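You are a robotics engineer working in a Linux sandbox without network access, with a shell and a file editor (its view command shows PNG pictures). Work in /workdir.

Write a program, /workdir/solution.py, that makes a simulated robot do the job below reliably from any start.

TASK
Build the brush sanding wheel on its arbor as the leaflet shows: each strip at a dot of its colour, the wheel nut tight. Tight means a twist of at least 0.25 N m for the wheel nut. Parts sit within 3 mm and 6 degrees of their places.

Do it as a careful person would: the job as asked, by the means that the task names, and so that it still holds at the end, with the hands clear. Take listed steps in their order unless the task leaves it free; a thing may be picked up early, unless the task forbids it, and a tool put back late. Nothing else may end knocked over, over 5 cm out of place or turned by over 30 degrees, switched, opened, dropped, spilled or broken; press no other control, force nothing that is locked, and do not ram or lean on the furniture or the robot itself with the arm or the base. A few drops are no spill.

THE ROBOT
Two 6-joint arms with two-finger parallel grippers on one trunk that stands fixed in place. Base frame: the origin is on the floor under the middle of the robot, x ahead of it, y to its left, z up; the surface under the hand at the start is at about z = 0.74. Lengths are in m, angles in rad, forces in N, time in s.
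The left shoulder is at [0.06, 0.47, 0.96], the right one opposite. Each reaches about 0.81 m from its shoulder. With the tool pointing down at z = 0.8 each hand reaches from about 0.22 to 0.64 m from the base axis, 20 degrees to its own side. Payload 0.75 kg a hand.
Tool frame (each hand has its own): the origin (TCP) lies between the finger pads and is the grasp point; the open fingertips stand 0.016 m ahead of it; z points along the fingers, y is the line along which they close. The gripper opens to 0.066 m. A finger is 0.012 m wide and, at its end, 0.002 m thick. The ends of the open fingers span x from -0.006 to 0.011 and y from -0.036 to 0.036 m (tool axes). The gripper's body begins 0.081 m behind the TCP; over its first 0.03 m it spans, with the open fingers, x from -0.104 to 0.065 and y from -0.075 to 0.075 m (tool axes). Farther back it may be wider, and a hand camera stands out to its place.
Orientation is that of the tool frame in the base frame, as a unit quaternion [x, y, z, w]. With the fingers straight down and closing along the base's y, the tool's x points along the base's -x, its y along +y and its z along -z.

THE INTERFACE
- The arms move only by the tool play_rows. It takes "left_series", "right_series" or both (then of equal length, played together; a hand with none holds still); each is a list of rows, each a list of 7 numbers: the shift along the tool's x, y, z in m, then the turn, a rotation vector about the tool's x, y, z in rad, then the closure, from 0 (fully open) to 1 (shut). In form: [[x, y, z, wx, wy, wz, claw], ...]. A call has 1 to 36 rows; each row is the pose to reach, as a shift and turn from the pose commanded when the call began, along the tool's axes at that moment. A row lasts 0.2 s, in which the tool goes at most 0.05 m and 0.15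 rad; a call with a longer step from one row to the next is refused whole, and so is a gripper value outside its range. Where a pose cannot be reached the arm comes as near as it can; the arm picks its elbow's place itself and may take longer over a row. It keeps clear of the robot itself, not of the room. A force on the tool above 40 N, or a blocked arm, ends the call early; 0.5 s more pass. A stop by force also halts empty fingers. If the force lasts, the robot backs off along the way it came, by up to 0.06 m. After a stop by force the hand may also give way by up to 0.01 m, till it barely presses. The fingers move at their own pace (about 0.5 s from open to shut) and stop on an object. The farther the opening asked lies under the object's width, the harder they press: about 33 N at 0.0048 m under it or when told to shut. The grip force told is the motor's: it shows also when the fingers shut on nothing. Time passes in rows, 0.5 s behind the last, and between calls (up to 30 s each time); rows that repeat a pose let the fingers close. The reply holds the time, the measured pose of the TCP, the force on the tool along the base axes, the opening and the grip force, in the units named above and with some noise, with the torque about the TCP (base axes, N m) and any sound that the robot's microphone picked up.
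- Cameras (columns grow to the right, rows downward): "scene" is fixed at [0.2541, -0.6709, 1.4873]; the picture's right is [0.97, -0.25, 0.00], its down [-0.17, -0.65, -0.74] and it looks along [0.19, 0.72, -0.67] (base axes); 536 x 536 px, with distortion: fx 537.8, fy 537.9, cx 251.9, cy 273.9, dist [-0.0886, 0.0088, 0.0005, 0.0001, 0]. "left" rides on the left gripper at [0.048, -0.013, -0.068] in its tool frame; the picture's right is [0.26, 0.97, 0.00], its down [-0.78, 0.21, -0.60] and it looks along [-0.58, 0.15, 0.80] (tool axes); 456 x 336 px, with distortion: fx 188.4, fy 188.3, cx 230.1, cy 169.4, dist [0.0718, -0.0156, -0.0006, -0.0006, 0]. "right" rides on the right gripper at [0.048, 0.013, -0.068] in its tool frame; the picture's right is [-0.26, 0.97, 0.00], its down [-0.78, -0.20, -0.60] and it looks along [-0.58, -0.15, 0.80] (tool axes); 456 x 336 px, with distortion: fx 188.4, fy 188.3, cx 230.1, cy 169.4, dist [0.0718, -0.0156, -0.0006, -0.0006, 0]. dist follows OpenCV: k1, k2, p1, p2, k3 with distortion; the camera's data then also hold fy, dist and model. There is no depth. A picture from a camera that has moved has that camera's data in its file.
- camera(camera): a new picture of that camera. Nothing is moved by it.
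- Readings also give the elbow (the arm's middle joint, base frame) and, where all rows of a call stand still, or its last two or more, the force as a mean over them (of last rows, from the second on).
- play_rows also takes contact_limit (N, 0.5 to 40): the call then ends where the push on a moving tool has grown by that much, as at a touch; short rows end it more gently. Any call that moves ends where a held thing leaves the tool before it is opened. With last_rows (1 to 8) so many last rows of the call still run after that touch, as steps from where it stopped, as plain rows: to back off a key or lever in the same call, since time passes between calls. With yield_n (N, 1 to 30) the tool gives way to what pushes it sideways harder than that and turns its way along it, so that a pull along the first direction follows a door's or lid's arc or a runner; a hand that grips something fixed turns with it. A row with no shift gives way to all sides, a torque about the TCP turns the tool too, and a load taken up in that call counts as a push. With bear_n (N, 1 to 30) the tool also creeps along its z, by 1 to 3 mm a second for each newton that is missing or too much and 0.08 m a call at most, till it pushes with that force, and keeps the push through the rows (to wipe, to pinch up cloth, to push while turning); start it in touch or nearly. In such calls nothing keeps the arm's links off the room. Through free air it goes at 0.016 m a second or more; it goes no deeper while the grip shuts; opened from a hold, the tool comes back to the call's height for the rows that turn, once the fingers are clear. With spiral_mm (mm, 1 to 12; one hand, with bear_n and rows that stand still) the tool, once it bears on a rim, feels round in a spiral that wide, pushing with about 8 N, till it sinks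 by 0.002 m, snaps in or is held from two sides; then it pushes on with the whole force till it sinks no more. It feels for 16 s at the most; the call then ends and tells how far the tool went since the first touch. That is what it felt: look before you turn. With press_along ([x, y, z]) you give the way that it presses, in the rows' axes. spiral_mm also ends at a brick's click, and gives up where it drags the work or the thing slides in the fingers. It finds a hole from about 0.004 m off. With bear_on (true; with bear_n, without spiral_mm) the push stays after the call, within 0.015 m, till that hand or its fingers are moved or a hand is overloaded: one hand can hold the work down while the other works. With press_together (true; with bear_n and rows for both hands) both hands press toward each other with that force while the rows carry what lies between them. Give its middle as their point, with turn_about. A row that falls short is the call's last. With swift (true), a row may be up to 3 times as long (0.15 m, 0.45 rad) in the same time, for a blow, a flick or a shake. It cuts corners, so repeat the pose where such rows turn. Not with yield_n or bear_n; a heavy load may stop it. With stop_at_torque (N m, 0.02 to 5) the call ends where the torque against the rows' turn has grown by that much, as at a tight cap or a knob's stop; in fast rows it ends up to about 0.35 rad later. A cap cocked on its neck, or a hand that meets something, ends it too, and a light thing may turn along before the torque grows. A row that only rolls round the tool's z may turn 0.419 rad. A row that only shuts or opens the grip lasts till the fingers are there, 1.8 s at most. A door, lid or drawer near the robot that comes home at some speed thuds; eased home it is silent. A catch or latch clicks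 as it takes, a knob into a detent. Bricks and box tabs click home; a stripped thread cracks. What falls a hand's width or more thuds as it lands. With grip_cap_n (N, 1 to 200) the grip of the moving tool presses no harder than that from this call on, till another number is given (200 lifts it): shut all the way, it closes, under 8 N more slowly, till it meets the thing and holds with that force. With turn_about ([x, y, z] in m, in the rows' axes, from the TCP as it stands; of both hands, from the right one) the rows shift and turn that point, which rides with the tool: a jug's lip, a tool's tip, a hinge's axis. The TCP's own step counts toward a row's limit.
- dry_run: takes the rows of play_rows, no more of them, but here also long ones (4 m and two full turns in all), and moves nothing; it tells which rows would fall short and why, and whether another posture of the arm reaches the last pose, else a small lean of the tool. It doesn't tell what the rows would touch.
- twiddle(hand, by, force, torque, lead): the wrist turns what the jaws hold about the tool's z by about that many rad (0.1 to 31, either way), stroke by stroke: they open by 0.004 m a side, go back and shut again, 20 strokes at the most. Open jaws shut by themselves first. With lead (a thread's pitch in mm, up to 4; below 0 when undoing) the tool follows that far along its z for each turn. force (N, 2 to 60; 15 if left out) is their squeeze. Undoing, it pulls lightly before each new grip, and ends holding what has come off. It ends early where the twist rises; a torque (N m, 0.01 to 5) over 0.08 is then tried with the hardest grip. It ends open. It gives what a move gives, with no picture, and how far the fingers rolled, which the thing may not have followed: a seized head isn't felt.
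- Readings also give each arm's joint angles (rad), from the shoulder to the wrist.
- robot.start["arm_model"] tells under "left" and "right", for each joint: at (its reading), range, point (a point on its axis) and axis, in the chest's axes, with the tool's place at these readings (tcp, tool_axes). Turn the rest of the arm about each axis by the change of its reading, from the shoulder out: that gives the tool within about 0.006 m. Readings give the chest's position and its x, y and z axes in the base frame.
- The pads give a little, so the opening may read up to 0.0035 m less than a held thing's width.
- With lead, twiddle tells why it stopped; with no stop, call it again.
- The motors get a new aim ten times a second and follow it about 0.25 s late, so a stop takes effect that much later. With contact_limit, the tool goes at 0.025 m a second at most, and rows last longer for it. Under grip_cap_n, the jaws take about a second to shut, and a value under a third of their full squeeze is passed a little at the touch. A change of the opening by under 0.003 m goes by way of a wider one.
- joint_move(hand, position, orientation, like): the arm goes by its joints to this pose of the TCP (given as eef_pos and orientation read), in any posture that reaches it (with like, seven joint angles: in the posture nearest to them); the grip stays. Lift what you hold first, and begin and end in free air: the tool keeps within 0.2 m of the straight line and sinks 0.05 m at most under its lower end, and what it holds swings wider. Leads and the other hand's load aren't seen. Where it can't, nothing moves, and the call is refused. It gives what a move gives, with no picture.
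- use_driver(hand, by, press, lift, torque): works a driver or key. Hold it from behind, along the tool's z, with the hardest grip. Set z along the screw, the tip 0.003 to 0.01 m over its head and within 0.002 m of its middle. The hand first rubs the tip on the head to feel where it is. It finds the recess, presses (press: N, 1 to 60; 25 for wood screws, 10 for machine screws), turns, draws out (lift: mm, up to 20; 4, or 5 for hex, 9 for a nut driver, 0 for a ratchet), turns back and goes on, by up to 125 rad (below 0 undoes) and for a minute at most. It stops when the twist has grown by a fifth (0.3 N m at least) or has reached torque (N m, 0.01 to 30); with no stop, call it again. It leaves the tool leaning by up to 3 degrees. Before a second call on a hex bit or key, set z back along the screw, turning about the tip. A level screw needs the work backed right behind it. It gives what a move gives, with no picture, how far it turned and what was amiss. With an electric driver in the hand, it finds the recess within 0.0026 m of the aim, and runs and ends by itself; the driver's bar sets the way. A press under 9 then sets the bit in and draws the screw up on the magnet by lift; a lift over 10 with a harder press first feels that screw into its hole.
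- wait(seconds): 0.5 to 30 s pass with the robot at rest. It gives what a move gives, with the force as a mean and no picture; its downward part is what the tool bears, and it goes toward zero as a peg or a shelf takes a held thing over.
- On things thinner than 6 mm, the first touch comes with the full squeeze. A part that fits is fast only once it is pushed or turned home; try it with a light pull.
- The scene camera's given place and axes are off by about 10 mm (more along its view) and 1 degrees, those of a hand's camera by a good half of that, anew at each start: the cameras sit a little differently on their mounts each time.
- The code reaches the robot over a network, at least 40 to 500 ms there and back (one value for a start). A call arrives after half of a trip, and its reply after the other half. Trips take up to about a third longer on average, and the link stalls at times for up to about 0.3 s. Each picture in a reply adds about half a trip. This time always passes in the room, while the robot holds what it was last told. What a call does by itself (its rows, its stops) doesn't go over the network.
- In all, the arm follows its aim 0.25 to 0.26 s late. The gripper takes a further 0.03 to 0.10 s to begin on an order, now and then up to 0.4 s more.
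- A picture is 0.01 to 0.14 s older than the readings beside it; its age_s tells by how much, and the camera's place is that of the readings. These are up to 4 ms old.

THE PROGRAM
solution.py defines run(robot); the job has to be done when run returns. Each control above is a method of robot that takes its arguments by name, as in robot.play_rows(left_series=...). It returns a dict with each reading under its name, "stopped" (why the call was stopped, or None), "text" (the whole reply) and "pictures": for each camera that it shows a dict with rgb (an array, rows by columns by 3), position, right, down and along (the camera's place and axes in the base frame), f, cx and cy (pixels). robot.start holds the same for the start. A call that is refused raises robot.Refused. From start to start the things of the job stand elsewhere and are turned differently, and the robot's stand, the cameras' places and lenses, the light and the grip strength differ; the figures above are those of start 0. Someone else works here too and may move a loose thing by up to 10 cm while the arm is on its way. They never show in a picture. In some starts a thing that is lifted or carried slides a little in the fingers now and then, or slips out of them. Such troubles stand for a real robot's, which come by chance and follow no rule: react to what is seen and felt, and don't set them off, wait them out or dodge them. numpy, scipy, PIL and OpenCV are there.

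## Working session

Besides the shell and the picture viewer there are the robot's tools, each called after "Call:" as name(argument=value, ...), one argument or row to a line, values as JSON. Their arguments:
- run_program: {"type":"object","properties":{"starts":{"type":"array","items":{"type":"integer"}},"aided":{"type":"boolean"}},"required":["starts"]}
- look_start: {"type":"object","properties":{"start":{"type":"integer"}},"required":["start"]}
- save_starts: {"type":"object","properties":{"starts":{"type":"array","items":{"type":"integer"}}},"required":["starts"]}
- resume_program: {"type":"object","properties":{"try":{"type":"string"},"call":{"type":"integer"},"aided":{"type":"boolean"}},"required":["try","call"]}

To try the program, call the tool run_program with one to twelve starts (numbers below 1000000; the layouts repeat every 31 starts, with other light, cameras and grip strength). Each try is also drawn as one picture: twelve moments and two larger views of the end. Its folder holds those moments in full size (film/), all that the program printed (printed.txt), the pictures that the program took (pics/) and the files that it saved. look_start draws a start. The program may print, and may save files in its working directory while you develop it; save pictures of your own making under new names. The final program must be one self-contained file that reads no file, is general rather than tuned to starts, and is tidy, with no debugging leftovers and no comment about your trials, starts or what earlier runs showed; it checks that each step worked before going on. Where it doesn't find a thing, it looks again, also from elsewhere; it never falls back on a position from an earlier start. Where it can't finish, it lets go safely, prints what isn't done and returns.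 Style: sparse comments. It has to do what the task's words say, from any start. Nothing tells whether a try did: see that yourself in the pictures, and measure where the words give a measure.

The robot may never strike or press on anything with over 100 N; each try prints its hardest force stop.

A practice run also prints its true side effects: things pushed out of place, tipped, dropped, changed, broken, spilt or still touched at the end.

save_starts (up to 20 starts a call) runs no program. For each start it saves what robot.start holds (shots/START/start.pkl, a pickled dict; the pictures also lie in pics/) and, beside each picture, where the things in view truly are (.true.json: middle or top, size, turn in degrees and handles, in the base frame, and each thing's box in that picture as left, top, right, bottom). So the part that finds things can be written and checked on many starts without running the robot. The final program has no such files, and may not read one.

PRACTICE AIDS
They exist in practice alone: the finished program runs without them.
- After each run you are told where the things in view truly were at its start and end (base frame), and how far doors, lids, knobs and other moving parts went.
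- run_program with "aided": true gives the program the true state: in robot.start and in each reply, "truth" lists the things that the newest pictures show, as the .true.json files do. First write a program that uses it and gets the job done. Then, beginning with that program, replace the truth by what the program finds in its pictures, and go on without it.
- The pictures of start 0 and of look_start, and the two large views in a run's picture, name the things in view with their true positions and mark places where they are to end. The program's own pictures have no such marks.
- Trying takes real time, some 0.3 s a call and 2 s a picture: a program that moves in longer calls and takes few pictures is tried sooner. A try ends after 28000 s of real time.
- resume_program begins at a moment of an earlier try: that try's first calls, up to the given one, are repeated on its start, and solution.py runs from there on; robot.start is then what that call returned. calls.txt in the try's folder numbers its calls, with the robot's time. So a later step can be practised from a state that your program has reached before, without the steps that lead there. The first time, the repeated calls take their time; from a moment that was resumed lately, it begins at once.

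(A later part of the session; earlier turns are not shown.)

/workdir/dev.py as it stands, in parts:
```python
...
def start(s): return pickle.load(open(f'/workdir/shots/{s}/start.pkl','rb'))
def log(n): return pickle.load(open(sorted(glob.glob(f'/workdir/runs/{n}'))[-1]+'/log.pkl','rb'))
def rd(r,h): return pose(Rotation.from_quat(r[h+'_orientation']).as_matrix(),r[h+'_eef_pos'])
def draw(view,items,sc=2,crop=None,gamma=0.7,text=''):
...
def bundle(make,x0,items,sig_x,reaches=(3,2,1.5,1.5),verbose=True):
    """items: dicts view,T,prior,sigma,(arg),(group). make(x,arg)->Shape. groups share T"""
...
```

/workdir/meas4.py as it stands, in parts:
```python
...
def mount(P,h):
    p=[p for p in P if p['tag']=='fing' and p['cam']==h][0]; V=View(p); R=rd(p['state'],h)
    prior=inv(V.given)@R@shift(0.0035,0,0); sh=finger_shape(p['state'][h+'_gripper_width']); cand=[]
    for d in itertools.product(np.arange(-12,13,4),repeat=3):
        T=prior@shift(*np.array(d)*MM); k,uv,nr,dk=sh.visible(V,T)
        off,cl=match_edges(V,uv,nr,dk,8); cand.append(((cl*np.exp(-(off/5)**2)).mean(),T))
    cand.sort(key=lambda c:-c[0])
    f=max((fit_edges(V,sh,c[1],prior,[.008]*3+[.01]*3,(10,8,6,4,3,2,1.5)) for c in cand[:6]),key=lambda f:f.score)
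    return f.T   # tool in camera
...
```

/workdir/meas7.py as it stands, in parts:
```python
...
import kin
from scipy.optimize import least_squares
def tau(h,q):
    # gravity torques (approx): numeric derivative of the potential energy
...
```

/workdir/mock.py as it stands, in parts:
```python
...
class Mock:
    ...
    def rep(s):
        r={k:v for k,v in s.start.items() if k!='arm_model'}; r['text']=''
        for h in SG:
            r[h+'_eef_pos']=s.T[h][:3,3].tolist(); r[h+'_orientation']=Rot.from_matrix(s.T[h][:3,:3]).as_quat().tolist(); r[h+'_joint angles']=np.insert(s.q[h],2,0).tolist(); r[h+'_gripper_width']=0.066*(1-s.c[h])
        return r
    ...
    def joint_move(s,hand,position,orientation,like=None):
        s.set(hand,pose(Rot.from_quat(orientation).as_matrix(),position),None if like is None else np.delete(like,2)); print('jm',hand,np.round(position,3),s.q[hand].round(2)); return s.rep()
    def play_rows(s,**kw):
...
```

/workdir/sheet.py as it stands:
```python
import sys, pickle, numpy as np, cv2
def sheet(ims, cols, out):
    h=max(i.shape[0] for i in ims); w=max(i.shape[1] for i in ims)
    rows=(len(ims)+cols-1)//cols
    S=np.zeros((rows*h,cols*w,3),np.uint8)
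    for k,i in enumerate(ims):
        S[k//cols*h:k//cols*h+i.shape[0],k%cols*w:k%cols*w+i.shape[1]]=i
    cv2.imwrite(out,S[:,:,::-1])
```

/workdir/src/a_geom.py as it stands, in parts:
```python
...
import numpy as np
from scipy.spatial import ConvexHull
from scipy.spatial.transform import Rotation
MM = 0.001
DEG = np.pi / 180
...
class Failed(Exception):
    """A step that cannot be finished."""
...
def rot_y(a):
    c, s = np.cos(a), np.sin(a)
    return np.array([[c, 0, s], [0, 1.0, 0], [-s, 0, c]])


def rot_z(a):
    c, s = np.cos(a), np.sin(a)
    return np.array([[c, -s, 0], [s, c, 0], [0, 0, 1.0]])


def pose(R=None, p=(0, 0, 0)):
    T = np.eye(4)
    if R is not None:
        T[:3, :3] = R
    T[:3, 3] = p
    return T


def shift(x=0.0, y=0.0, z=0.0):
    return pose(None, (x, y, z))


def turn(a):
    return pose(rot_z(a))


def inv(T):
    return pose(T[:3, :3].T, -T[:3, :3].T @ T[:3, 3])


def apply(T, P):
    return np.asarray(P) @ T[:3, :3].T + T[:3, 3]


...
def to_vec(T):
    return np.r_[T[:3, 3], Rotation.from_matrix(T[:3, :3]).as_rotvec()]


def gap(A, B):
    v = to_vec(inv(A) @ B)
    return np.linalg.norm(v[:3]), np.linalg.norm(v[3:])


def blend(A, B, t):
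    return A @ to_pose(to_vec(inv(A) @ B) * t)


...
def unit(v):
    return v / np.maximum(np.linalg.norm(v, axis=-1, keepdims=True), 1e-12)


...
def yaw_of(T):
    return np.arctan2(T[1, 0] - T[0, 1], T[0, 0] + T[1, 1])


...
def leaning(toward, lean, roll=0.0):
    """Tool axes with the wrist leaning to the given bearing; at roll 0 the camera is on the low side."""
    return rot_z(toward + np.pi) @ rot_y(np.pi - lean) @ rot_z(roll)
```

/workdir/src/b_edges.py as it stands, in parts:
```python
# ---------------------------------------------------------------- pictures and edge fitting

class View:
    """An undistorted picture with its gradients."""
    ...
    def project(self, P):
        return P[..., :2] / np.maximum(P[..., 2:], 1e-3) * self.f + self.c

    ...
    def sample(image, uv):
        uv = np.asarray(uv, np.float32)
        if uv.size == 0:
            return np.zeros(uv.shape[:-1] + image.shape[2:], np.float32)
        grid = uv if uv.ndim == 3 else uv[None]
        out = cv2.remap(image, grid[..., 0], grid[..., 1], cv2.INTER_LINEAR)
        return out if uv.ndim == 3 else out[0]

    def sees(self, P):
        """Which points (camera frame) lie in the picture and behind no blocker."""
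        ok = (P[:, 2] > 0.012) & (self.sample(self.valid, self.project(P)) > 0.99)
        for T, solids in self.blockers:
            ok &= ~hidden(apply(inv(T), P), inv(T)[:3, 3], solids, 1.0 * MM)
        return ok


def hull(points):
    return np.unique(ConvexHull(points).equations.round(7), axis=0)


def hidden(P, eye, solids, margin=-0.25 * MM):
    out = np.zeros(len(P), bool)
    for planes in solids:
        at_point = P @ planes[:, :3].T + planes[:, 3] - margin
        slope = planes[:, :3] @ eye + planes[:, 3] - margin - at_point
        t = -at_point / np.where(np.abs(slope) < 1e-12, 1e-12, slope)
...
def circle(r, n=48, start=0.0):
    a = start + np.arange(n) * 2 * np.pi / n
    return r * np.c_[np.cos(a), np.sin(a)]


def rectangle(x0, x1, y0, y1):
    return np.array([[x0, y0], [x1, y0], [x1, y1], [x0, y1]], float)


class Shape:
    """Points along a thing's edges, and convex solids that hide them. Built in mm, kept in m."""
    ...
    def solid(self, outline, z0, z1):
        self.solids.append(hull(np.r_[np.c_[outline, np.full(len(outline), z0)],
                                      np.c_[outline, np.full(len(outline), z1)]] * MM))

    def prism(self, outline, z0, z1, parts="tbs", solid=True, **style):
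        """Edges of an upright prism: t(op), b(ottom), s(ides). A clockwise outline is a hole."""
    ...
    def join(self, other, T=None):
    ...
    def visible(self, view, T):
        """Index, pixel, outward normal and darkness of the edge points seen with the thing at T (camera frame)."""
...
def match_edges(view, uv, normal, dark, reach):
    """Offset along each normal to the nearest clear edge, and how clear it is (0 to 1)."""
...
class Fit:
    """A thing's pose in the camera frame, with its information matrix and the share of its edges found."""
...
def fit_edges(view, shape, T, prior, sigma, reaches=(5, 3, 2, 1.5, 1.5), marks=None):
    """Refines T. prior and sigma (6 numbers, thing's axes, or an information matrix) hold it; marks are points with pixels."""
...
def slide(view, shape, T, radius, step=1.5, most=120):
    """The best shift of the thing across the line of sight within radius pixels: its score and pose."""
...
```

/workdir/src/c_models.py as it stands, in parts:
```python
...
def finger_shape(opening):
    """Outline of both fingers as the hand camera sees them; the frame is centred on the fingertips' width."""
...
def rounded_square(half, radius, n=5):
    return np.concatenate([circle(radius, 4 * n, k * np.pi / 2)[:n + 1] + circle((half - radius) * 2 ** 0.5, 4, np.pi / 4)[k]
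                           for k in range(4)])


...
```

View /workdir/v/a.png

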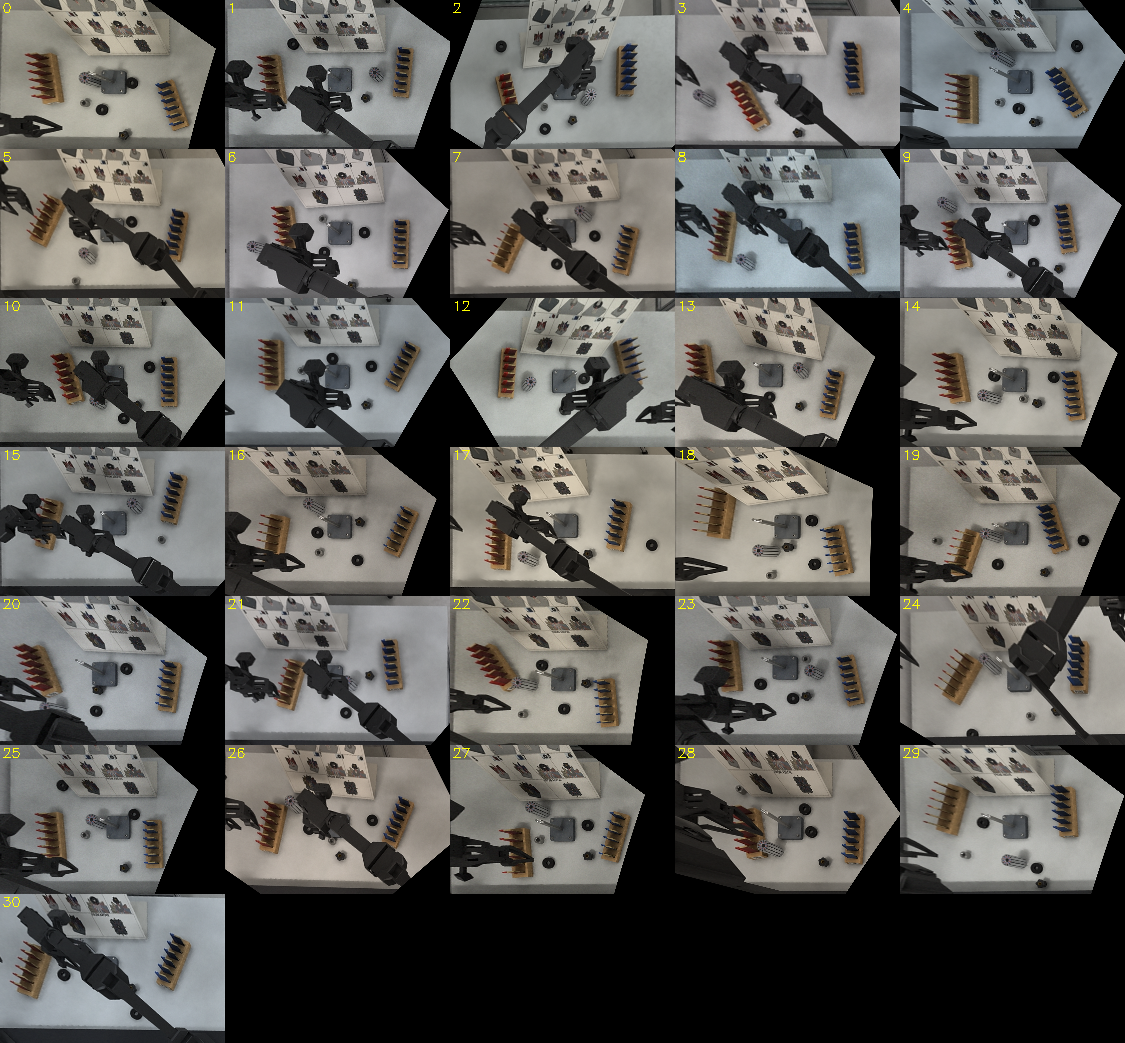

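```bash
cd /workdir && cat > src/d_arm.py <<'E'
# ---------------------------------------------------------------- arms

UPPER_ARM, FOREARM, HAND, ELBOW_BEND = 0.30585, 0.3, 0.1997, 0.1963
JOINT_LOW = np.array([-2.95, -1.7, ELBOW_BEND + 0.3, -2.6, 0.25, -2.95])
JOINT_HIGH = np.array([2.95, 1.15, 2.9, 2.6, 2.1, 2.95])
PADS = shift(0.0045, 0, 0.001)
OPEN = 0.066
TIP = 16 * MM


def hand_points(opening):
    """Points on the fingers and the gripper's body, and the room that each needs."""
    back = np.array([0, 6, 12, 19, 27, 36, 46, 58, 70, 84.0])
    faces = ((0.1 * back, np.minimum(4.8 + 0.37 * back, 28)),
             (np.minimum(2.1 + 0.43 * back, 42), np.minimum(4.8 + 0.2 * back, 28)))
    fingers = np.concatenate([np.c_[a * half, side * (opening / MM / 2 + y), 16 - back]
                              for y, half in faces for a in (-1, 0, 1) for side in (-1, 1)])
    body = np.array([(x, y, z) for x in (-108, -85, -65, -45, -22, 0, 22, 42, 61) for y in np.linspace(-75, 75, 9)
                     for z in (-81, -125) if abs(y) < 40 or -70 < x < 50], float)
    return np.r_[fingers, body] * MM, np.r_[0.02 * (16 - fingers[:, 2]), np.full(len(body), 5.0)] * MM


class Arm:
    """One arm, steered in true tool poses: joint offsets and the camera's mount are measured, friction is fed forward."""

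    def __init__(self, robot, side):
        self.robot, self.side = robot, side
        self.sign = -1 if side == "left" else 1
        self.shoulder = np.array([0.06, -0.47 * self.sign, 0.96])
        self.offsets = np.zeros(6)
        self.trim = np.zeros((3, 6))
        self.take(robot.start)
        self.command, self.closure = None, 0.0
        self.given_mount = inv(View(robot.start["pictures"][side]).given) @ self.read
        self.mount = self.given_mount @ PADS
        self.load = None

    def take(self, reply):
        side = self.side
        self.read = pose(Rotation.from_quat(reply[side + "_orientation"]).as_matrix(), reply[side + "_eef_pos"])
        self.angles = np.delete(np.array(reply[side + "_joint angles"], float), 2)
        self.width = reply[side + "_gripper_width"]
        self.reply = reply

    def forward(self, q):
        a, b = q[1] + ELBOW_BEND, q[1] + q[2]
        base = rot_z(self.sign * q[0])
        wrist = self.shoulder + base @ [UPPER_ARM * np.sin(a) + FOREARM * np.sin(b), 0,
                                        UPPER_ARM * np.cos(a) + FOREARM * np.cos(b)]
        R = base @ rot_y(b) @ rot_z(self.sign * q[3]) @ rot_y(q[4]) @ rot_z(self.sign * q[5])
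        return pose(R, wrist + HAND * R[:, 2]) @ PADS

    def inverse(self, T):
        """Joint angles for one pose or a stack of them; beyond reach the elbow comes out straight."""
        T = T @ inv(PADS)
        w = T[..., :3, 3] - HAND * T[..., :3, 2] - self.shoulder
        bend = np.arccos(np.clip(((w ** 2).sum(-1) - UPPER_ARM ** 2 - FOREARM ** 2) / (2 * UPPER_ARM * FOREARM), -1, 1))
        bearing = np.arctan2(w[..., 1], w[..., 0])
        a = np.arctan2(np.hypot(w[..., 0], w[..., 1]), w[..., 2]) - np.arctan2(FOREARM * np.sin(bend),
                                                                              UPPER_ARM + FOREARM * np.cos(bend))
        base = Rotation.from_euler("ZY", np.stack([bearing, a + bend], -1).reshape(-1, 2)).as_matrix()
        M = base.reshape(T.shape[:-2] + (3, 3)).swapaxes(-1, -2) @ T[..., :3, :3]
        return np.stack([self.sign * bearing, a - ELBOW_BEND, bend + ELBOW_BEND,
                         self.sign * np.arctan2(M[..., 1, 2], M[..., 0, 2]), np.arccos(np.clip(M[..., 2, 2], -1, 1)),
                         self.sign * np.arctan2(M[..., 2, 1], -M[..., 2, 0])], -1)

    def slack(self, T):
        """How far the joints stay from their limits at these poses (rad)."""
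        q = self.inverse(T)
        return np.minimum(q - JOINT_LOW, JOINT_HIGH - q).min(-1)

    @property
    def q(self):
        return self.inverse(self.read @ PADS) + self.offsets

    @property
    def T(self):
        return self.forward(self.q)

    def lag(self, q, way):
        """Where the joints come to rest beside their command after moving each way (-1, 0, 1)."""
        lever = np.linalg.norm((self.forward(q)[:3, 3] - self.shoulder)[:2]) / 0.57
        sag = np.array([0, 0.0195 * lever, 0.007, 0, 0.003, 0])
        friction = np.array([0.002, 0.0135 * lever, 0.007, 0.003, 0.003, 0.002])
        trim = np.where(way == 0, (self.trim[1] + self.trim[2]) / 2, self.trim[way.astype(int), np.arange(6)])
        return sag - friction * way + trim

    def order(self, q, way):
        return self.forward(q - self.offsets - self.lag(q, way)) @ inv(PADS)

    def jump(self, q):
        """A joint move; afterwards the commanded pose is known again."""
        way = np.sign(q - self.q)
        C = self.order(q, way)
        self.take(self.robot.joint_move(hand=self.side, position=C[:3, 3].tolist(),
                                        orientation=Rotation.from_matrix(C[:3, :3]).as_quat().tolist(),
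                                        like=np.insert(q - self.offsets, 2, 0).tolist()))
        self.command = C

    def play(self, orders, closures=None, **options):
        rows, last = [], self.command
        for C, closure in zip(orders, closures or [self.closure] * len(orders)):
            far, angle = gap(last, C)
            n = int(max(far / 0.048, angle / 0.145)) + 1
            rows += [(blend(last, C, k / n), closure) for k in range(1, n + 1)]
            last = C
        for i in range(0, len(rows), 36):
            series = [[*to_vec(inv(self.command) @ C).tolist(), float(c)] for C, c in rows[i:i + 36]]
            self.take(self.robot.play_rows(**{self.side + "_series": series}, **options))
            self.command, self.closure = rows[i:i + 36][-1]
            if self.reply["stopped"]:
                raise Stopped(self)

    def orders(self, path):
        out, last, way = [], self.q, np.zeros(6)
        for q in path:
            moved = np.abs(q - last) > 0.0012
            way, last = np.where(moved, np.sign(q - last), way), np.where(moved, q, last)
            out.append(self.order(q, way))
        return out

    def follow(self, path, opening=None):
        orders = self.orders(path)
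        self.play(orders, None if opening is None else [1 - opening / OPEN] * len(orders))

    def straight(self, A, B, step=0.03):
        far, angle = gap(A, B)
        n = int(max(far / step, angle / 0.11)) + 1
        return list(self.inverse(np.array([blend(A, B, k / n) for k in range(1, n + 1)])))

    def line(self, T, step=0.03):
        self.follow(self.straight(self.T, T, step))

    def nudge(self, T):
        """One fine move, ending with the command in the middle of the joints' friction so that nothing creeps."""
        goal, before = self.inverse(T), self.q
        lever = np.array([0.6, 0.6, 0.4, 0.15, 0.2, 0.08])
        way = np.sign(goal - before) * (np.abs(goal - before) * lever > 0.12 * MM)
        rest = np.zeros(6)
        path = self.straight(self.T, T, 0.006)[:-1]
        push = self.order(goal, way)
        self.play([self.order(q, way) for q in path] + [push, push, self.order(goal, rest)])
        miss = self.q - goal
        for j in np.flatnonzero(way):
            self.trim[int(way[j]), j] = np.clip(self.trim[int(way[j]), j] + 0.8 * np.clip(miss[j], -0.006, 0.006), -0.02, 0.02)

    def settle(self, T, tolerance=0.6 * MM, point=(0, 0, 0), tries=4):
        """Brings the point (tool frame) to where it lies at pose T; returns the miss."""
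        for k in range(tries + 1):
            miss = np.linalg.norm(apply(self.T, point) - apply(T, point))
            if k == tries or (miss < tolerance and gap(self.T, T)[1] < 0.015):
                return miss
            self.nudge(T)

    def grip(self, opening, **options):
        self.play([self.command], [1 - opening / OPEN], **options)
        return self.width

    def look(self):
        view = View(self.robot.camera(camera=self.side)["pictures"][self.side])
        view.arm, view.width = self, self.width
        view.q = self.inverse(view.given @ self.given_mount @ PADS)
        self.place(view)
        return view

    def place(self, view):
        view.tool = self.forward(view.q + self.offsets)
        view.T = view.tool @ inv(self.mount)
        view.blockers = [(self.mount, finger_shape(view.width).solids)]

    def aim(self, target, toward, lean, distance, above=0.35):
        """The tool pose that shows the target at this distance, so far above the picture's middle (rad)."""
        camera = inv(self.mount)
        ray = unit(rot_y(above) @ (camera[:3, 2] * [1, 0.6, 1]))
        R = leaning(toward, lean)
        return pose(R, np.asarray(target) - R @ (camera[:3, 3] + ray * distance))

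    def fit_mount(self, views):
        prior, held = self.given_mount @ PADS, np.diag(np.array([0.006] * 3 + [0.008] * 3) ** -2)
        best = Fit(prior)
        for view in views:
            view.blockers, shape = [], finger_shape(view.width)
            shape.solids = []
            if best.score > 0.9:
                continue

            def nearness(T):
                offset, clear = match_edges(view, *shape.visible(view, T)[1:], 8)
                return -(clear * np.exp(-(offset / 5) ** 2)).mean()

            starts = sorted((prior @ shift(*d) for d in itertools.product(np.arange(-15, 16, 5) * MM, repeat=3)), key=nearness)
            best = max([best] + [fit_edges(view, shape, T, prior, held, (12, 9, 6, 4, 3, 2, 1.5)) for T in starts[:6]],
                       key=lambda fit: fit.score)
        if best.score < 0.6:
            raise Failed(f"the {self.side} camera does not show its fingers")
        T = best.T
        for view in views:
            shape = finger_shape(view.width)
            shape.solids = []
            fit = fit_edges(view, shape, T, prior, held, (3, 2, 1.5, 1.5))
            if fit.score > 0.8:
                T, prior, held = fit.T, fit.T, held + fit.info / len(views)
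        self.mount = T
        for view in views:
            self.place(view)


class Stopped(Exception):
    """A move that ended early."""

    def __init__(self, arm):
        super().__init__(f"{arm.side} arm stopped: {arm.reply['stopped']}")
        self.arm = arm
E
cat >> src/c_models.py <<'E'


PLATE_TOP, HEX_TOP, STUD_TOP = 12.4 * MM, 104.2 * MM, 124.2 * MM


def plate_shape():
    s = Shape(4).prism(rounded_square(60, 12.5), 0, PLATE_TOP / MM)
    s.prism(circle(17 / 3 ** 0.5, 6), PLATE_TOP / MM, HEX_TOP / MM, "ts")
    return s.prism(circle(5, 16), HEX_TOP / MM, STUD_TOP / MM, "ts")


PLATE = plate_shape()
E
cat > src/e_find.py <<'E'
# ---------------------------------------------------------------- finding things

def ground_map(view, z, centre, half, cell):
    """The picture laid on the plane at height z: colours, which cells are seen, and the cells' places."""
    xs = centre[0] + np.arange(-half[0], half[0], cell)
    ys = centre[1] + np.arange(-half[1], half[1], cell)
    P = np.stack([*np.meshgrid(xs, ys, indexing="ij"), np.full((len(xs), len(ys)), z)], -1)
    C = apply(inv(view.T), P)
    uv = view.project(C)
    seen = (C[..., 2] > 0.02) & (view.sample(view.free(), uv) > 0.99)
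    seen &= (view.T[2, 3] - z) > 0.35 * np.linalg.norm(C, axis=-1)
    return view.sample(view.soft, uv), seen, P


def peaks(score, count, spread, floor):
    top = (score >= cv2.dilate(score, np.ones((spread, spread), np.uint8))) & (score > floor)
    index = np.argwhere(top)
    return [tuple(i) for i in index[np.argsort(-score[top])][:count]]


def outline_places(view, loops, z, centre, half, cell, yaws=(0.0,), count=5):
    """Likely places (score, x, y, yaw) of a level outline at height z, given as closed loops in mm."""
    rgb, seen, P = ground_map(view, z, centre, half, cell)
    grey = cv2.GaussianBlur(np.log(rgb.mean(2) + 30), (0, 0), 0.8)
    g = cv2.Scharr(grey, -1, 0, 1, scale=1 / 32) + 1j * cv2.Scharr(grey, -1, 1, 0, scale=1 / 32)
    field = g ** 2 / np.maximum(np.abs(g), 0.04) / (np.abs(g) + 1e-6) * cv2.erode(seen.astype(np.uint8), np.ones((5, 5)))
    n = int(np.linalg.norm(np.concatenate(loops), axis=1).max() * MM / cell) + 3
    found = []
    for yaw in yaws:
        kernel, total = np.zeros((2 * n + 1, 2 * n + 1), complex), 0
        for loop in loops:
            points = (loop @ [1, 1j]) * np.exp(1j * yaw) * MM / cell
            for a, b in zip(points, np.roll(points, -1)):
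                steps = int(2 * abs(b - a)) + 1
                p = a + (b - a) * (np.arange(steps) + 0.5) / steps
                np.add.at(kernel, (np.rint(p.real).astype(int) + n, np.rint(p.imag).astype(int) + n),
                          -(b - a) ** 2 / abs(b - a) / steps)
                total += abs(b - a)
        score = sum(cv2.filter2D(part(field).astype(np.float32), -1, part(kernel / total).astype(np.float32),
                                 borderType=cv2.BORDER_CONSTANT) for part in (np.real, np.imag))
        found += [(score[i], *P[i][:2], yaw) for i in peaks(score, count, max(3, n // 2), 0.2)]
    return sorted(found, reverse=True)[:count]


def refine(view, shape, guess, sigma, radius=0.0, marks=None):
    """Fits a shape near a guess (base frame), first sliding it by up to radius (m); the fit is in the camera frame."""
    prior = T = inv(view.T) @ guess
    if radius:
        reach = radius * view.f[0] / max(np.linalg.norm(T[:3, 3]), 0.05)
        T = slide(view, shape, T, reach, max(1.0, reach / 14))[1]
    return fit_edges(view, shape, T, prior, sigma, (5, 4, 3, 2, 1.5, 1.5), marks)


def adjoint(T):
    x, y, z = T[:3, 3]
    A = np.zeros((6, 6))
    A[:3, :3] = A[3:, 3:] = T[:3, :3]
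    A[:3, 3:] = np.array([[0, -z, y], [z, 0, -x], [-y, x, 0]]) @ T[:3, :3]
    return A


def calibrate(arms, sightings, plate):
    """Joint offsets of both arms and the plate's pose, from (arm, joint readings, fit of the plate) triples."""
    whiten = []
    for arm, _, fit in sightings:
        A = adjoint(inv(fit.T) @ arm.mount @ shift(z=-0.03))
        cover = 9 * np.linalg.inv(fit.info + np.eye(6)) + A @ np.diag([0.0008 ** 2] * 3 + [0.006 ** 2] * 3) @ A.T
        whiten.append(np.linalg.cholesky(np.linalg.inv(cover)).T)

    def residuals(x):
        offsets, T = dict(zip(arms, x[:12].reshape(2, 6))), pose(rot_z(x[15]), x[12:15])
        misses = [W @ to_vec(inv(fit.T) @ arm.mount @ inv(arm.forward(q + offsets[arm])) @ T)
                  for (arm, q, fit), W in zip(sightings, whiten)]
        return np.r_[np.ravel(misses), x[:12] / np.tile([0.02, 0.025, 0.035, 0.05, 0.05, 0.06], 2), (x[14] - TABLE) / 0.002]

    x = np.r_[arms[0].offsets, arms[1].offsets, plate[:3, 3], yaw_of(plate)]
    for loss in ("soft_l1", "cauchy"):
        x = least_squares(residuals, x, loss=loss, f_scale=2.0, x_scale=0.01).x
    arms[0].offsets, arms[1].offsets = x[:6], x[6:12]
    misses = np.linalg.norm(residuals(x)[:-13].reshape(-1, 6), axis=1)
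    return pose(rot_z(x[15]), x[12:15]), misses
E
python3 - <<'E'
import re
p='/workdir/src/a_geom.py'; s=open(p).read()
s=s.replace("from scipy.spatial import ConvexHull","from scipy.optimize import least_squares\nfrom scipy.spatial import ConvexHull").replace("UP = np","TABLE = 0.74\nUP = np")
open(p,'w').write(s)
p='/workdir/src/b_edges.py'; s=open(p).read()
s=s.replace('''        return ok


def hull''','''        return ok

    def free(self):
        """Mask of the pixels that no blocker covers."""
        h, w = self.valid.shape
        v, u = np.mgrid[1:h:3, 1:w:3]
        rays = np.c_[(np.c_[u.ravel(), v.ravel()] - self.c) / self.f, np.ones(u.size)]
        mask = cv2.erode(self.sees(rays * 0.3).reshape(u.shape).astype(np.float32), np.ones((3, 3)))
        return cv2.resize(mask, (w, h), interpolation=cv2.INTER_NEAREST)


def hull''')
open(p,'w').write(s)
E
cat > build.py <<'E'
import sys,glob
s='\n\n'.join(open(f).read().strip()+'\n' for f in sorted(glob.glob('/workdir/src/*.py')))
if len(sys.argv)>1:
    s+='\n\n'+open('/workdir/exp/rec.py').read()+'\n\n'+open(f'/workdir/exp/{sys.argv[1]}.py').read()+'\n\n'+open('/workdir/exp/tail.py').read()
open('/workdir/solution.py','w').write(s)
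E
mkdir -p exp; cat > exp/rec.py <<'E'
import pickle as _pk, time as _time, traceback as _tb
class Rec:
    def __init__(s,r): s.r=r; s.start=r.start; s.Refused=r.Refused; s.log=[]; s.pics=[]; s.tag=''; s.last=r.start; s.extra={}
    def __getattr__(s,n):
        def f(**kw):
            rep=getattr(s.r,n)(**kw)
            if n=='camera':
                p=rep['pictures'][kw['camera']]
                s.pics.append(dict(p,tag=s.tag,cam=kw['camera'],call=len(s.log)+1,truth=rep.get('truth'),state={k:v for k,v in s.last.items() if k not in('pictures','text','truth','arm_model')}))
            else: s.last=rep
            s.log.append((n,kw,{k:v for k,v in rep.items() if k not in('pictures','truth')},s.tag))
            return rep
        return f
    def save(s): _pk.dump({'log':s.log,'pics':s.pics,'extra':s.extra},open('log.pkl','wb'))
np.set_printoptions(linewidth=200,suppress=True,precision=2)
E
cat > exp/tail.py <<'E'
def run(robot):
    r=Rec(robot)
    try: experiment(r)
    except Exception: print(_tb.format_exc()[-900:])
    finally: r.save()
E
cat > t.py <<'E'
from dev import *
class R: pass
for st in (14,22,9):
    r=R(); r.start=start(st); arms=[Arm(r,'left'),Arm(r,'right')]; P=log(f'009_start{st}')['pics']
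    def mk(p):
        arm=arms[p['cam']=='right']; v=View(p); v.arm=arm; v.width=p['state'][p['cam']+'_gripper_width']; v.q=arm.inverse(v.given@arm.given_mount@PADS); arm.place(v); return v
    t=time.time(); S=[]
    for arm in arms:
        V=[mk(p) for p in P if p['cam']==arm.side and p['tag']=='base'][:5]
        arm.fit_mount(V); print(to_vec(inv(arm.given_mount@PADS)@arm.mount)*1000,time.time()-t)
        for v in V:
            c=outline_places(v,[rounded_square(60,12.5)],TABLE+PLATE_TOP,(0.5,0.05),(0.3,0.5),0.004,np.arange(-45,45,10)*DEG,3)
            f=max((refine(v,PLATE,shift(x,y,TABLE)@turn(a),[.03]*3+[.08]*3,0.006) for _,x,y,a in c),key=lambda f:f.score)
            print('  ',np.array(c[0]),np.array(c[-1]),round(f.score,2),(v.T@f.T)[:3,3]); S.append((arm,v.q,f))
    T,m=calibrate(arms,S,v.T@f.T); print(T[:3,3],yaw_of(T),m,arms[0].offsets*1000,arms[1].offsets*1000,time.time()-t)
E
python3 t.py
```

```text
[ 6.211 -1.008 -9.002  4.334  1.804  1.879] 0.5234313011169434
   [ 0.583  0.516  0.042 -0.087] [ 0.4    0.556  0.118 -0.087] 0.82 [0.521 0.044 0.734]
   [ 0.676  0.52   0.042 -0.087] [0.434 0.564 0.042 0.087] 0.69 [0.52  0.04  0.736]
   [ 0.599  0.52   0.042 -0.087] [ 0.492  0.504 -0.258  0.087] 0.78 [0.519 0.039 0.737]
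   [ 0.79   0.52   0.038 -0.087] [ 0.54   0.516  0.042 -0.262] 0.66 [0.519 0.04  0.737]
   [0.519 0.516 0.046 0.087] [ 0.438  0.556  0.046 -0.087] 0.77 [0.523 0.043 0.734]
[-4.092 -6.64   8.405 23.3   -9.855 -2.22 ] 1.5876028537750244
   [0.778 0.528 0.018 0.087] [0.531 0.524 0.026 0.262] 0.82 [0.53  0.022 0.74 ]
   [0.824 0.512 0.014 0.087] [0.566 0.508 0.014 0.262] 0.62 [0.516 0.02  0.737]
   [0.809 0.516 0.01  0.087] [0.541 0.512 0.006 0.262] 0.64 [0.518 0.023 0.73 ]
   [0.714 0.524 0.01  0.087] [0.461 0.52  0.018 0.262] 0.79 [0.523 0.02  0.733]
   [0.807 0.516 0.014 0.087] [0.561 0.512 0.014 0.262] 0.4 [0.522 0.019 0.736]
[0.531 0.032 0.741] -0.0018359526696671148 [0.585 0.158 0.406 0.702 0.669 3.344 3.691 2.35  1.738 4.301] [  7.408  -1.723  -0.237 -17.378 -36.523  20.328] [-12.453  21.546 -43.642  32.51   -2.939   5.887] 2.332428216934204
[ 5.003  0.507 -1.838  2.109 -4.946 -1.704] 0.4075791835784912
   [0.821 0.524 0.038 0.087] [0.484 0.52  0.042 0.262] 0.81 [0.525 0.039 0.739]
   [0.747 0.524 0.038 0.087] [0.508 0.528 0.038 0.262] 0.65 [0.525 0.04  0.737]
   [ 0.569  0.528  0.042 -0.087] [ 0.366  0.524  0.046 -0.262] 0.73 [0.523 0.039 0.736]
   [0.865 0.528 0.042 0.087] [0.621 0.524 0.042 0.262] 0.67 [0.525 0.041 0.738]
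   [0.601 0.52  0.038 0.087] [0.402 0.516 0.042 0.262] 0.83 [0.524 0.037 0.737]
[-6.384  1.311  0.482 -2.265 -4.871  0.181] 1.2974963188171387
   [0.773 0.528 0.026 0.087] [0.547 0.528 0.03  0.262] 0.76 [0.53  0.029 0.74 ]
   [0.877 0.516 0.022 0.087] [0.625 0.512 0.022 0.262] 0.58 [0.521 0.025 0.737]
   [0.9   0.52  0.01  0.087] [0.637 0.52  0.018 0.262] 0.76 [0.523 0.026 0.73 ]
   [0.783 0.528 0.014 0.087] [0.532 0.528 0.018 0.262] 0.49 [0.528 0.019 0.734]
   [0.874 0.52  0.022 0.087] [0.653 0.516 0.022 0.262] 0.67 [0.522 0.023 0.739]
[0.525 0.03  0.741] -0.007330901450321863 [0.532 0.38  0.841 0.371 0.7   2.623 5.437 3.146 5.903 4.871] [ -5.853  -9.391  11.354  26.726 -22.934 -48.649] [-11.595  -2.618  -6.016  44.498   0.644  20.434] 2.099724054336548
[ 2.623 -3.696 -4.354 -2.35  -1.121  0.704] 0.4462778568267822
   [ 0.758  0.524  0.042 -0.087] [0.422 0.516 0.046 0.262] 0.78 [0.527 0.041 0.739]
   [0.684 0.528 0.046 0.087] [0.453 0.524 0.042 0.262] 0.61 [0.526 0.042 0.736]
   [ 0.536  0.524  0.046 -0.087] [ 0.425  0.528  0.05  -0.262] 0.65 [0.525 0.041 0.735]
   [0.804 0.528 0.046 0.087] [0.558 0.524 0.046 0.262] 0.58 [0.527 0.042 0.734]
   [0.523 0.52  0.042 0.087] [ 0.373  0.732  0.106 -0.087] 0.78 [0.526 0.038 0.735]
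[-2.102  3.403  6.149 -4.628  3.783 -6.499] 1.3824715614318848
   [0.653 0.524 0.046 0.087] [ 0.465  0.516  0.042 -0.262] 0.73 [0.525 0.045 0.746]
   [ 0.665  0.528  0.038 -0.087] [ 0.471  0.524  0.034 -0.262] 0.79 [0.528 0.039 0.746]
   [ 0.799  0.532  0.038 -0.087] [ 0.527  0.528  0.034 -0.262] 0.78 [0.533 0.035 0.741]
   [ 0.81   0.532  0.034 -0.087] [ 0.563  0.528  0.03  -0.262] 0.72 [0.533 0.037 0.74 ]
   [ 0.694  0.532  0.038 -0.087] [ 0.526  0.524  0.034 -0.262] 0.78 [0.529 0.039 0.745]
[0.522 0.029 0.741] -0.012605020928967994 [0.916 0.881 1.48  6.772 0.752 0.776 0.552 0.628 0.705 0.461] [  0.316 -19.394  26.014  30.694 -31.48  -20.126] [-16.96   -2.445  -1.497  25.664  40.774 -54.11 ] 2.111304998397827
```

```bash
cd /workdir && cat > t.py <<'E'
from dev import *
class R: pass
for st in (14,22,9):
    r=R(); r.start=start(st); arms=[Arm(r,'left'),Arm(r,'right')]; P=log(f'009_start{st}')['pics']
    def mk(p):
        arm=arms[p['cam']=='right']; v=View(p); v.arm=arm; v.width=p['state'][p['cam']+'_gripper_width']; v.q=arm.inverse(v.given@arm.given_mount@PADS); arm.place(v); return v
    t=time.time(); S=[]; VV=[]
    for arm in arms:
        V=[mk(p) for p in P if p['cam']==arm.side and p['tag']=='base']
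        arm.fit_mount(V); VV+=V
        for v in V:
            c=outline_places(v,[rounded_square(60,12.5)],TABLE+PLATE_TOP,(0.5,0.05),(0.3,0.5),0.004,np.arange(-45,45,10)*DEG,3)
            f=max((refine(v,PLATE,shift(x,y,TABLE)@turn(a),[.03]*3+[.08]*3,0.006) for _,x,y,a in c),key=lambda f:f.score)
            S.append((arm,v.q,f))
    T=v.T@f.T
    for it in range(3):
        T,m=calibrate(arms,S,T); print(T[:3,3],round(yaw_of(T),4),arms[0].offsets*1000,arms[1].offsets*1000,'\n',m.round(1),'\n',np.array([f.score for _,_,f in S]).round(1))
        S=[]
        for v in VV:
            v.arm.place(v); S.append((v.arm,v.q,refine(v,PLATE,T,[.01]*3+[.02]*3,0.005)))
    if st==22:
        for v,(a,q,f) in list(zip(VV,S))[14:]: print((to_vec(inv(a.mount)@f.T@inv(T)@v.tool)*1000).round(1),v.q.round(2))
E
python3 t.py
```

```text
[0.531 0.032 0.741] 0.0022 [  8.208  -4.177   3.717 -20.288 -37.122  25.625] [ -9.027  19.777 -36.963  31.292 -13.636   7.884] 
 [0.6 0.6 0.6 1.  0.6 0.7 0.7 0.8 0.8 0.7 0.6 1.3 1.2 1.7 3.4 4.2 4.3 2.3 4.3 2.5 3.8 6.5 3.  2.8 2.8 9.1 2.  4.3] 
 [0.8 0.7 0.8 0.7 0.8 0.7 0.8 0.8 0.8 0.7 0.7 0.9 0.8 0.7 0.8 0.6 0.6 0.8 0.4 0.8 0.6 0.4 0.8 0.6 0.6 0.6 0.7 0.6]
[0.532 0.033 0.741] 0.0045 [  7.132  -3.557   3.272 -20.634 -37.357  26.709] [-12.906  -2.61    3.527  35.966 -39.032  -2.099] 
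 [0.6 0.6 0.6 0.9 0.6 0.7 0.7 0.8 0.7 0.7 0.6 1.4 1.2 1.7 0.5 0.6 0.4 0.3 0.6 0.3 0.4 0.6 0.6 5.7 0.4 1.3 1.3 0.9] 
 [0.8 0.7 0.8 0.7 0.8 0.7 0.8 0.8 0.8 0.7 0.7 0.9 0.8 0.7 0.8 0.8 0.8 0.8 0.8 0.8 0.7 0.8 0.8 0.6 0.7 0.6 0.7 0.6]
[0.532 0.033 0.741] 0.0054 [  6.635  -3.666   3.318 -20.692 -37.355  27.065] [-13.113  -3.03    4.079  36.429 -40.163  -3.629] 
 [0.6 0.6 0.6 0.9 0.6 0.7 0.7 0.8 0.7 0.7 0.6 1.4 1.2 1.7 0.5 0.5 0.5 0.3 0.5 0.4 0.5 0.6 0.5 0.5 0.4 1.3 1.2 0.9] 
 [0.8 0.7 0.8 0.7 0.8 0.7 0.8 0.8 0.8 0.7 0.7 0.9 0.8 0.7 0.8 0.8 0.8 0.8 0.8 0.8 0.7 0.8 0.8 0.7 0.7 0.6 0.7 0.6]
[0.522 0.03  0.741] -0.0017 [ -1.907 -16.066  23.755  23.66  -26.626 -38.804] [-8.864 -7.856  5.565 45.945 -5.105 18.782] 
 [ 0.5  0.5  0.8  0.4  0.9  8.7  0.8  1.1  0.9  4.4  0.7  0.8  1.3  1.4  3.   5.7  3.2  5.9  5.   3.8  3.8  4.9  2.6  3.5  4.   3.8  2.8 12. ] 
 [0.8 0.7 0.7 0.7 0.8 0.6 0.8 0.6 0.8 0.8 0.8 0.9 0.8 0.8 0.8 0.6 0.8 0.5 0.7 0.6 0.6 0.5 0.7 0.6 0.7 0.6 0.7 0.5]
[0.526 0.033 0.74 ] -0.0005 [ -9.71  -14.766  22.492  25.774 -26.263 -44.699] [-13.618  -6.534   1.219  48.519  -7.792   9.504] 
 [0.7 0.5 0.8 0.4 1.1 0.9 0.9 1.  0.8 0.7 0.6 1.  1.3 1.3 1.1 0.7 0.8 1.  0.9 0.7 0.9 1.1 0.9 0.6 0.7 7.2 1.6 7.3] 
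 [0.8 0.6 0.7 0.7 0.8 0.8 0.8 0.6 0.8 0.7 0.8 0.9 0.8 0.8 0.8 0.8 0.8 0.7 0.8 0.8 0.8 0.8 0.7 0.8 0.7 0.6 0.7 0.5]
[0.526 0.033 0.74 ] -0.0005 [ -9.796 -14.831  22.544  25.784 -26.254 -44.691] [-13.612  -6.524   1.206  48.549  -7.921   9.406] 
 [0.7 0.5 0.8 0.4 1.1 0.9 0.9 1.1 0.8 0.7 0.6 1.  1.3 1.3 1.1 0.7 0.8 1.  0.9 0.7 0.9 1.1 0.9 0.6 0.7 7.2 1.6 7.3] 
 [0.8 0.6 0.7 0.7 0.8 0.8 0.8 0.6 0.8 0.7 0.8 0.9 0.8 0.8 0.8 0.8 0.8 0.7 0.8 0.8 0.8 0.8 0.7 0.8 0.7 0.6 0.7 0.5]
[0.2 0.6 0.4 5.8 6.  0.9] [ 1.01  0.72  1.07 -0.36  1.01  0.83]
[-0.5  0.8  0.4  3.9  4.5  0.8] [0.81 0.53 1.41 0.07 0.72 0.11]
[-1.   0.1  0.1  4.7  3.3  1.2] [ 0.66  0.6   1.27  0.32  0.92 -0.9 ]
[-1.3  0.9 -0.2  5.3  5.8 -1.7] [ 0.69  0.89  0.66  0.24  1.35 -0.72]
[-0.3  1.   0.3  3.8  5.6  1.9] [0.83 0.59 1.24 0.03 0.89 0.15]
[-0.9  0.3 -0.3  3.3  3.7 -1.8] [ 0.69  0.87  0.75  0.22  1.3  -0.59]
[-1.1  0.9 -0.2  7.   4.3 -0.2] [ 0.68  0.79  0.83  0.21  1.28 -0.87]
[-1.3  0.2  0.   7.   2.9 -0.6] [ 0.6   0.67  1.16  0.39  1.03 -1.04]
[0.1 0.5 0.4 4.5 5.2 1.5] [ 0.97  0.71  1.   -0.26  1.11  0.49]
[-0.9  0.8  0.   2.8  4.3  1.4] [ 0.72  0.64  1.18  0.22  0.97 -0.31]
[-0.7  0.7 -0.1  3.6  6.   1.8] [ 0.79  0.71  1.03  0.09  1.09 -0.24]
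[  2.3   2.6 -11.1   0.6   9.1   7.4] [ 0.84  0.51  1.54 -0.23  0.39 -2.99]
[0.9 0.4 0.8 3.7 5.7 3.4] [ 1.12  0.95  0.63 -0.64  1.41 -1.7 ]
[  1.7   2.9 -10.9  -1.7  31.4  -0.4] [ 0.8   0.63  1.22 -0.03  0.76 -2.81]
[0.522 0.028 0.741] -0.0085 [ -0.045 -17.961  25.018  32.936 -30.918 -18.592] [-20.43   -5.379   3.872  30.399  39.174 -64.454] 
 [1.2 0.7 0.9 6.8 1.5 9.4 0.7 0.9 7.2 0.6 1.1 1.3 1.3 2.6 1.4 0.8 0.5 0.5 0.7 0.5 0.5 0.8 1.3 0.4 0.7 1.4 0.6 1.5] 
 [0.8 0.6 0.6 0.6 0.8 0.6 0.8 0.6 0.5 0.7 0.8 0.8 0.8 0.7 0.7 0.8 0.8 0.7 0.8 0.7 0.7 0.7 0.7 0.8 0.8 0.6 0.6 0.6]
[0.523 0.027 0.741] -0.0115 [ -1.137 -16.545  21.429  35.08  -29.889 -23.692] [-22.001  -5.805   3.607  30.129  39.647 -63.116] 
 [1.4 0.8 0.7 0.6 1.6 0.9 0.7 0.9 0.8 0.5 0.8 1.  1.2 2.2 1.3 0.8 0.4 0.5 0.7 0.5 0.5 0.8 1.3 0.4 0.7 1.4 0.6 1.6] 
 [0.8 0.6 0.6 0.6 0.8 0.8 0.8 0.6 0.8 0.7 0.8 0.8 0.8 0.7 0.7 0.8 0.8 0.7 0.8 0.7 0.7 0.7 0.7 0.8 0.8 0.6 0.6 0.6]
[0.523 0.027 0.741] -0.0116 [ -1.153 -16.553  21.4    35.103 -29.894 -23.804] [-22.024  -5.82    3.588  30.125  39.671 -63.059] 
 [1.4 0.8 0.7 0.6 1.6 0.9 0.7 0.9 0.8 0.5 0.8 1.  1.2 2.1 1.3 0.8 0.4 0.5 0.7 0.5 0.5 0.8 1.3 0.4 0.7 1.4 0.6 1.6] 
 [0.8 0.6 0.6 0.6 0.8 0.8 0.8 0.6 0.8 0.7 0.8 0.8 0.8 0.7 0.7 0.8 0.8 0.7 0.8 0.7 0.7 0.7 0.7 0.8 0.8 0.6 0.6 0.6]
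```

```bash
cd /workdir && python3 - <<'E'
p='/workdir/src/e_find.py'; s=open(p).read()
a=s.index('def refine'); b=s.index('def adjoint')
s=s[:a]+'''def refine(view, shape, guess, sigma, radius=0.0, depths=(1.0,), marks=None):
    """Fits a shape near a guess (base frame), first sliding it by up to radius (m); the fit is in the camera frame."""
    prior = inv(view.T) @ guess
    reach = radius * view.f[0] / max(np.linalg.norm(prior[:3, 3]), 0.05)
    fits = []
    for depth in depths:
        T = pose(prior[:3, :3], prior[:3, 3] * depth)
        if radius:
            T = slide(view, shape, T, reach, max(1.0, reach / 14))[1]
        fits.append(fit_edges(view, shape, T, prior, sigma, (5, 4, 3, 2, 1.5, 1.5), marks))
    return max(fits, key=lambda fit: fit.score)


'''+s[b:]
open(p,'w').write(s)
E
cat >> dev.py <<'E'
class _R: pass
def arms_of(st):
    r=_R(); r.start=start(st); return [Arm(r,'left'),Arm(r,'right')]
def mkview(arms,p):
    arm=arms[p['cam']=='right']; v=View(p); v.arm=arm; v.width=p['state'][p['cam']+'_gripper_width']; v.q=arm.inverse(v.given@arm.given_mount@PADS); arm.place(v); return v
E
cat > meas8.py <<'E'
from dev import *
arms=arms_of(14); P=log('009_start14')['pics']
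for arm in arms: arm.fit_mount([mkview(arms,p) for p in P if p['cam']==arm.side and p['tag']=='fing'][:3])
arms[0].offsets=np.array([12,-15,20,-20,-43,28])*1e-3; arms[1].offsets=np.array([-9,-10,17,34,-44,2])*1e-3
def strip(x,arg=None):
    bx,by,nx,ny,hx,hy,L,c1,c2,z0,z1,t=x
    s=Shape(1.5)
    half=[(bx,-by),(bx,-ny),(nx,-ny),(nx,-hy),(hx,-hy),(hx,hy),(nx,hy),(nx,ny),(bx,ny),(bx,by),(-bx,by),(-bx,-by)]
    s.prism(np.array(half),4,60,'ts',solid=False)
    s.prism(rectangle(nx,hx,-hy,hy),0,60,'b'); s.prism(rectangle(-bx+t,bx-t,-by+t,by-t),0,4,'b')
    s.solid(rectangle(-bx,bx,-by,by),4,60); s.solid(rectangle(bx,nx,-ny,ny),0,60)
    s.spacing=3; s.prism(rectangle(hx,L,-c1,c2),z0,z1,weight=0.6)
    return s
x0=[2,2.65,7.5,1.2,16,3.5,52,2.3,2.3,1,59,0.6]
if __name__=='__main__':
  sh=strip(x0); items=[]
  T0=shift(0.429,0.312,0.748)@turn(-79*DEG)@shift(-0.025)
  print([t for t in P[42]['truth'] if 'coarse' in t['name']][:2])
  V=mkview(arms,P[44]); G=inv(V.tool)@T0
  for k in (42,43,45,46,47,48,49,50,51):
    V=mkview(arms,P[k]); g=T0
    if k>=45:
        arms[0].take(P[k]['state']); g=arms[0].T@G
        if P[k]['cam']=='right': V.blockers.append((inv(V.T)@arms[0].T,finger_shape(0.006).solids))
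    f=max((refine(V,sh,g@shift(0.025,0,0.05)@pose(rot_y(a))@shift(-0.025,0,-0.05),[.01]*3+[.05]*3,0.012,(0.9,0.95,1,1.05,1.1)) for a in(-0.04,0,0.04)),key=lambda f:f.score)
    print(k,round(f.score,2),f.count,to_vec(inv(g)@V.T@f.T)*1000)
    if k==45: G=inv(V.tool)@V.T@f.T
    items.append(dict(view=V,T=f.T,prior=inv(V.T)@g,sigma=[.01]*3+[.05]*3))
  x=bundle(strip,x0,items,[.5,.5,2,.5,2,.3,1,1,1,1,1,.5],(3,3,2,2,1.5,1.5,1.5))
  sheet([draw(items[i]['view'],[(strip(x),items[i]['T'])],3,c) for i,c in ((0,(190,25,300,165)),(3,(190,40,300,180)),(4,(180,125,290,265)),(5,(200,125,310,265)),(7,(190,125,300,265)),(8,(190,125,300,265)))],3,'v/a.png')
E
python3 meas8.py
```

```text
[{'name': 'coarse brush strip', 'centre': [0.429, 0.312, 0.778], 'size': [0.054, 0.007, 0.06], 'yaw': -79.0, 'tilt': 1, 'foot_top_z': [0.747, 0.808]}, {'name': 'coarse brush strip', 'centre': [0.469, 0.32, 0.778], 'size': [0.054, 0.007, 0.06], 'yaw': -79.0, 'tilt': 1, 'foot_top_z': [0.747, 0.808]}]
42 0.64 345 [ -2.445   0.777   6.231   0.042  18.285 -12.263]
43 0.67 339 [-3.435  0.37   4.111 -5.169 29.818  0.483]
45 0.67 229 [-3.3    0.005  6.552 43.076 11.397 16.16 ]
46 0.64 230 [ 0.01  -0.926 -0.471 -1.683 -1.861  4.63 ]
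47 0.89 355 [  1.486  -2.383  -8.428 -36.135  11.816  -7.947]
48 0.9 299 [ 0.47   0.382 -7.734  4.793 14.075 95.846]
49 0.73 229 [-0.06  -1.016 -0.065  3.397 -1.67   2.464]
50 0.79 219 [  3.493  -0.882  -8.213  -4.84   12.681 -17.06 ]
51 0.7 210 [  2.922  -1.524  -7.995  -9.324  35.184 -21.921]
3 rms 0.576 [ 2.18  2.92  7.41  1.38 16.54  3.61 53.06  2.5   2.68  0.94 59.6   0.21]
3 rms 0.566 [ 2.28  3.05  7.41  1.45 16.59  3.69 53.07  2.64  2.86  0.99 59.72  0.02]
2 rms 0.425 [ 2.25  3.04  7.48  1.46 16.67  3.7  53.11  2.75  2.88  1.   59.77  0.01]
2 rms 0.4 [ 2.23  3.03  7.5   1.47 16.7   3.7  53.11  2.81  2.89  1.04 59.78 -0.  ]
1.5 rms 0.331 [ 2.2   3.01  7.52  1.47 16.73  3.7  53.05  2.83  2.93  1.03 59.75  0.02]
1.5 rms 0.323 [ 2.19  3.    7.52  1.47 16.72  3.7  53.04  2.84  2.94  1.04 59.74  0.01]
1.5 rms 0.322 [ 2.19  3.    7.52  1.48 16.73  3.7  53.03  2.86  2.94  1.04 59.73  0.01]
sd [0.03 0.03 0.07 0.03 0.13 0.04 0.27 0.12 0.12 0.19 0.24 0.11]
```

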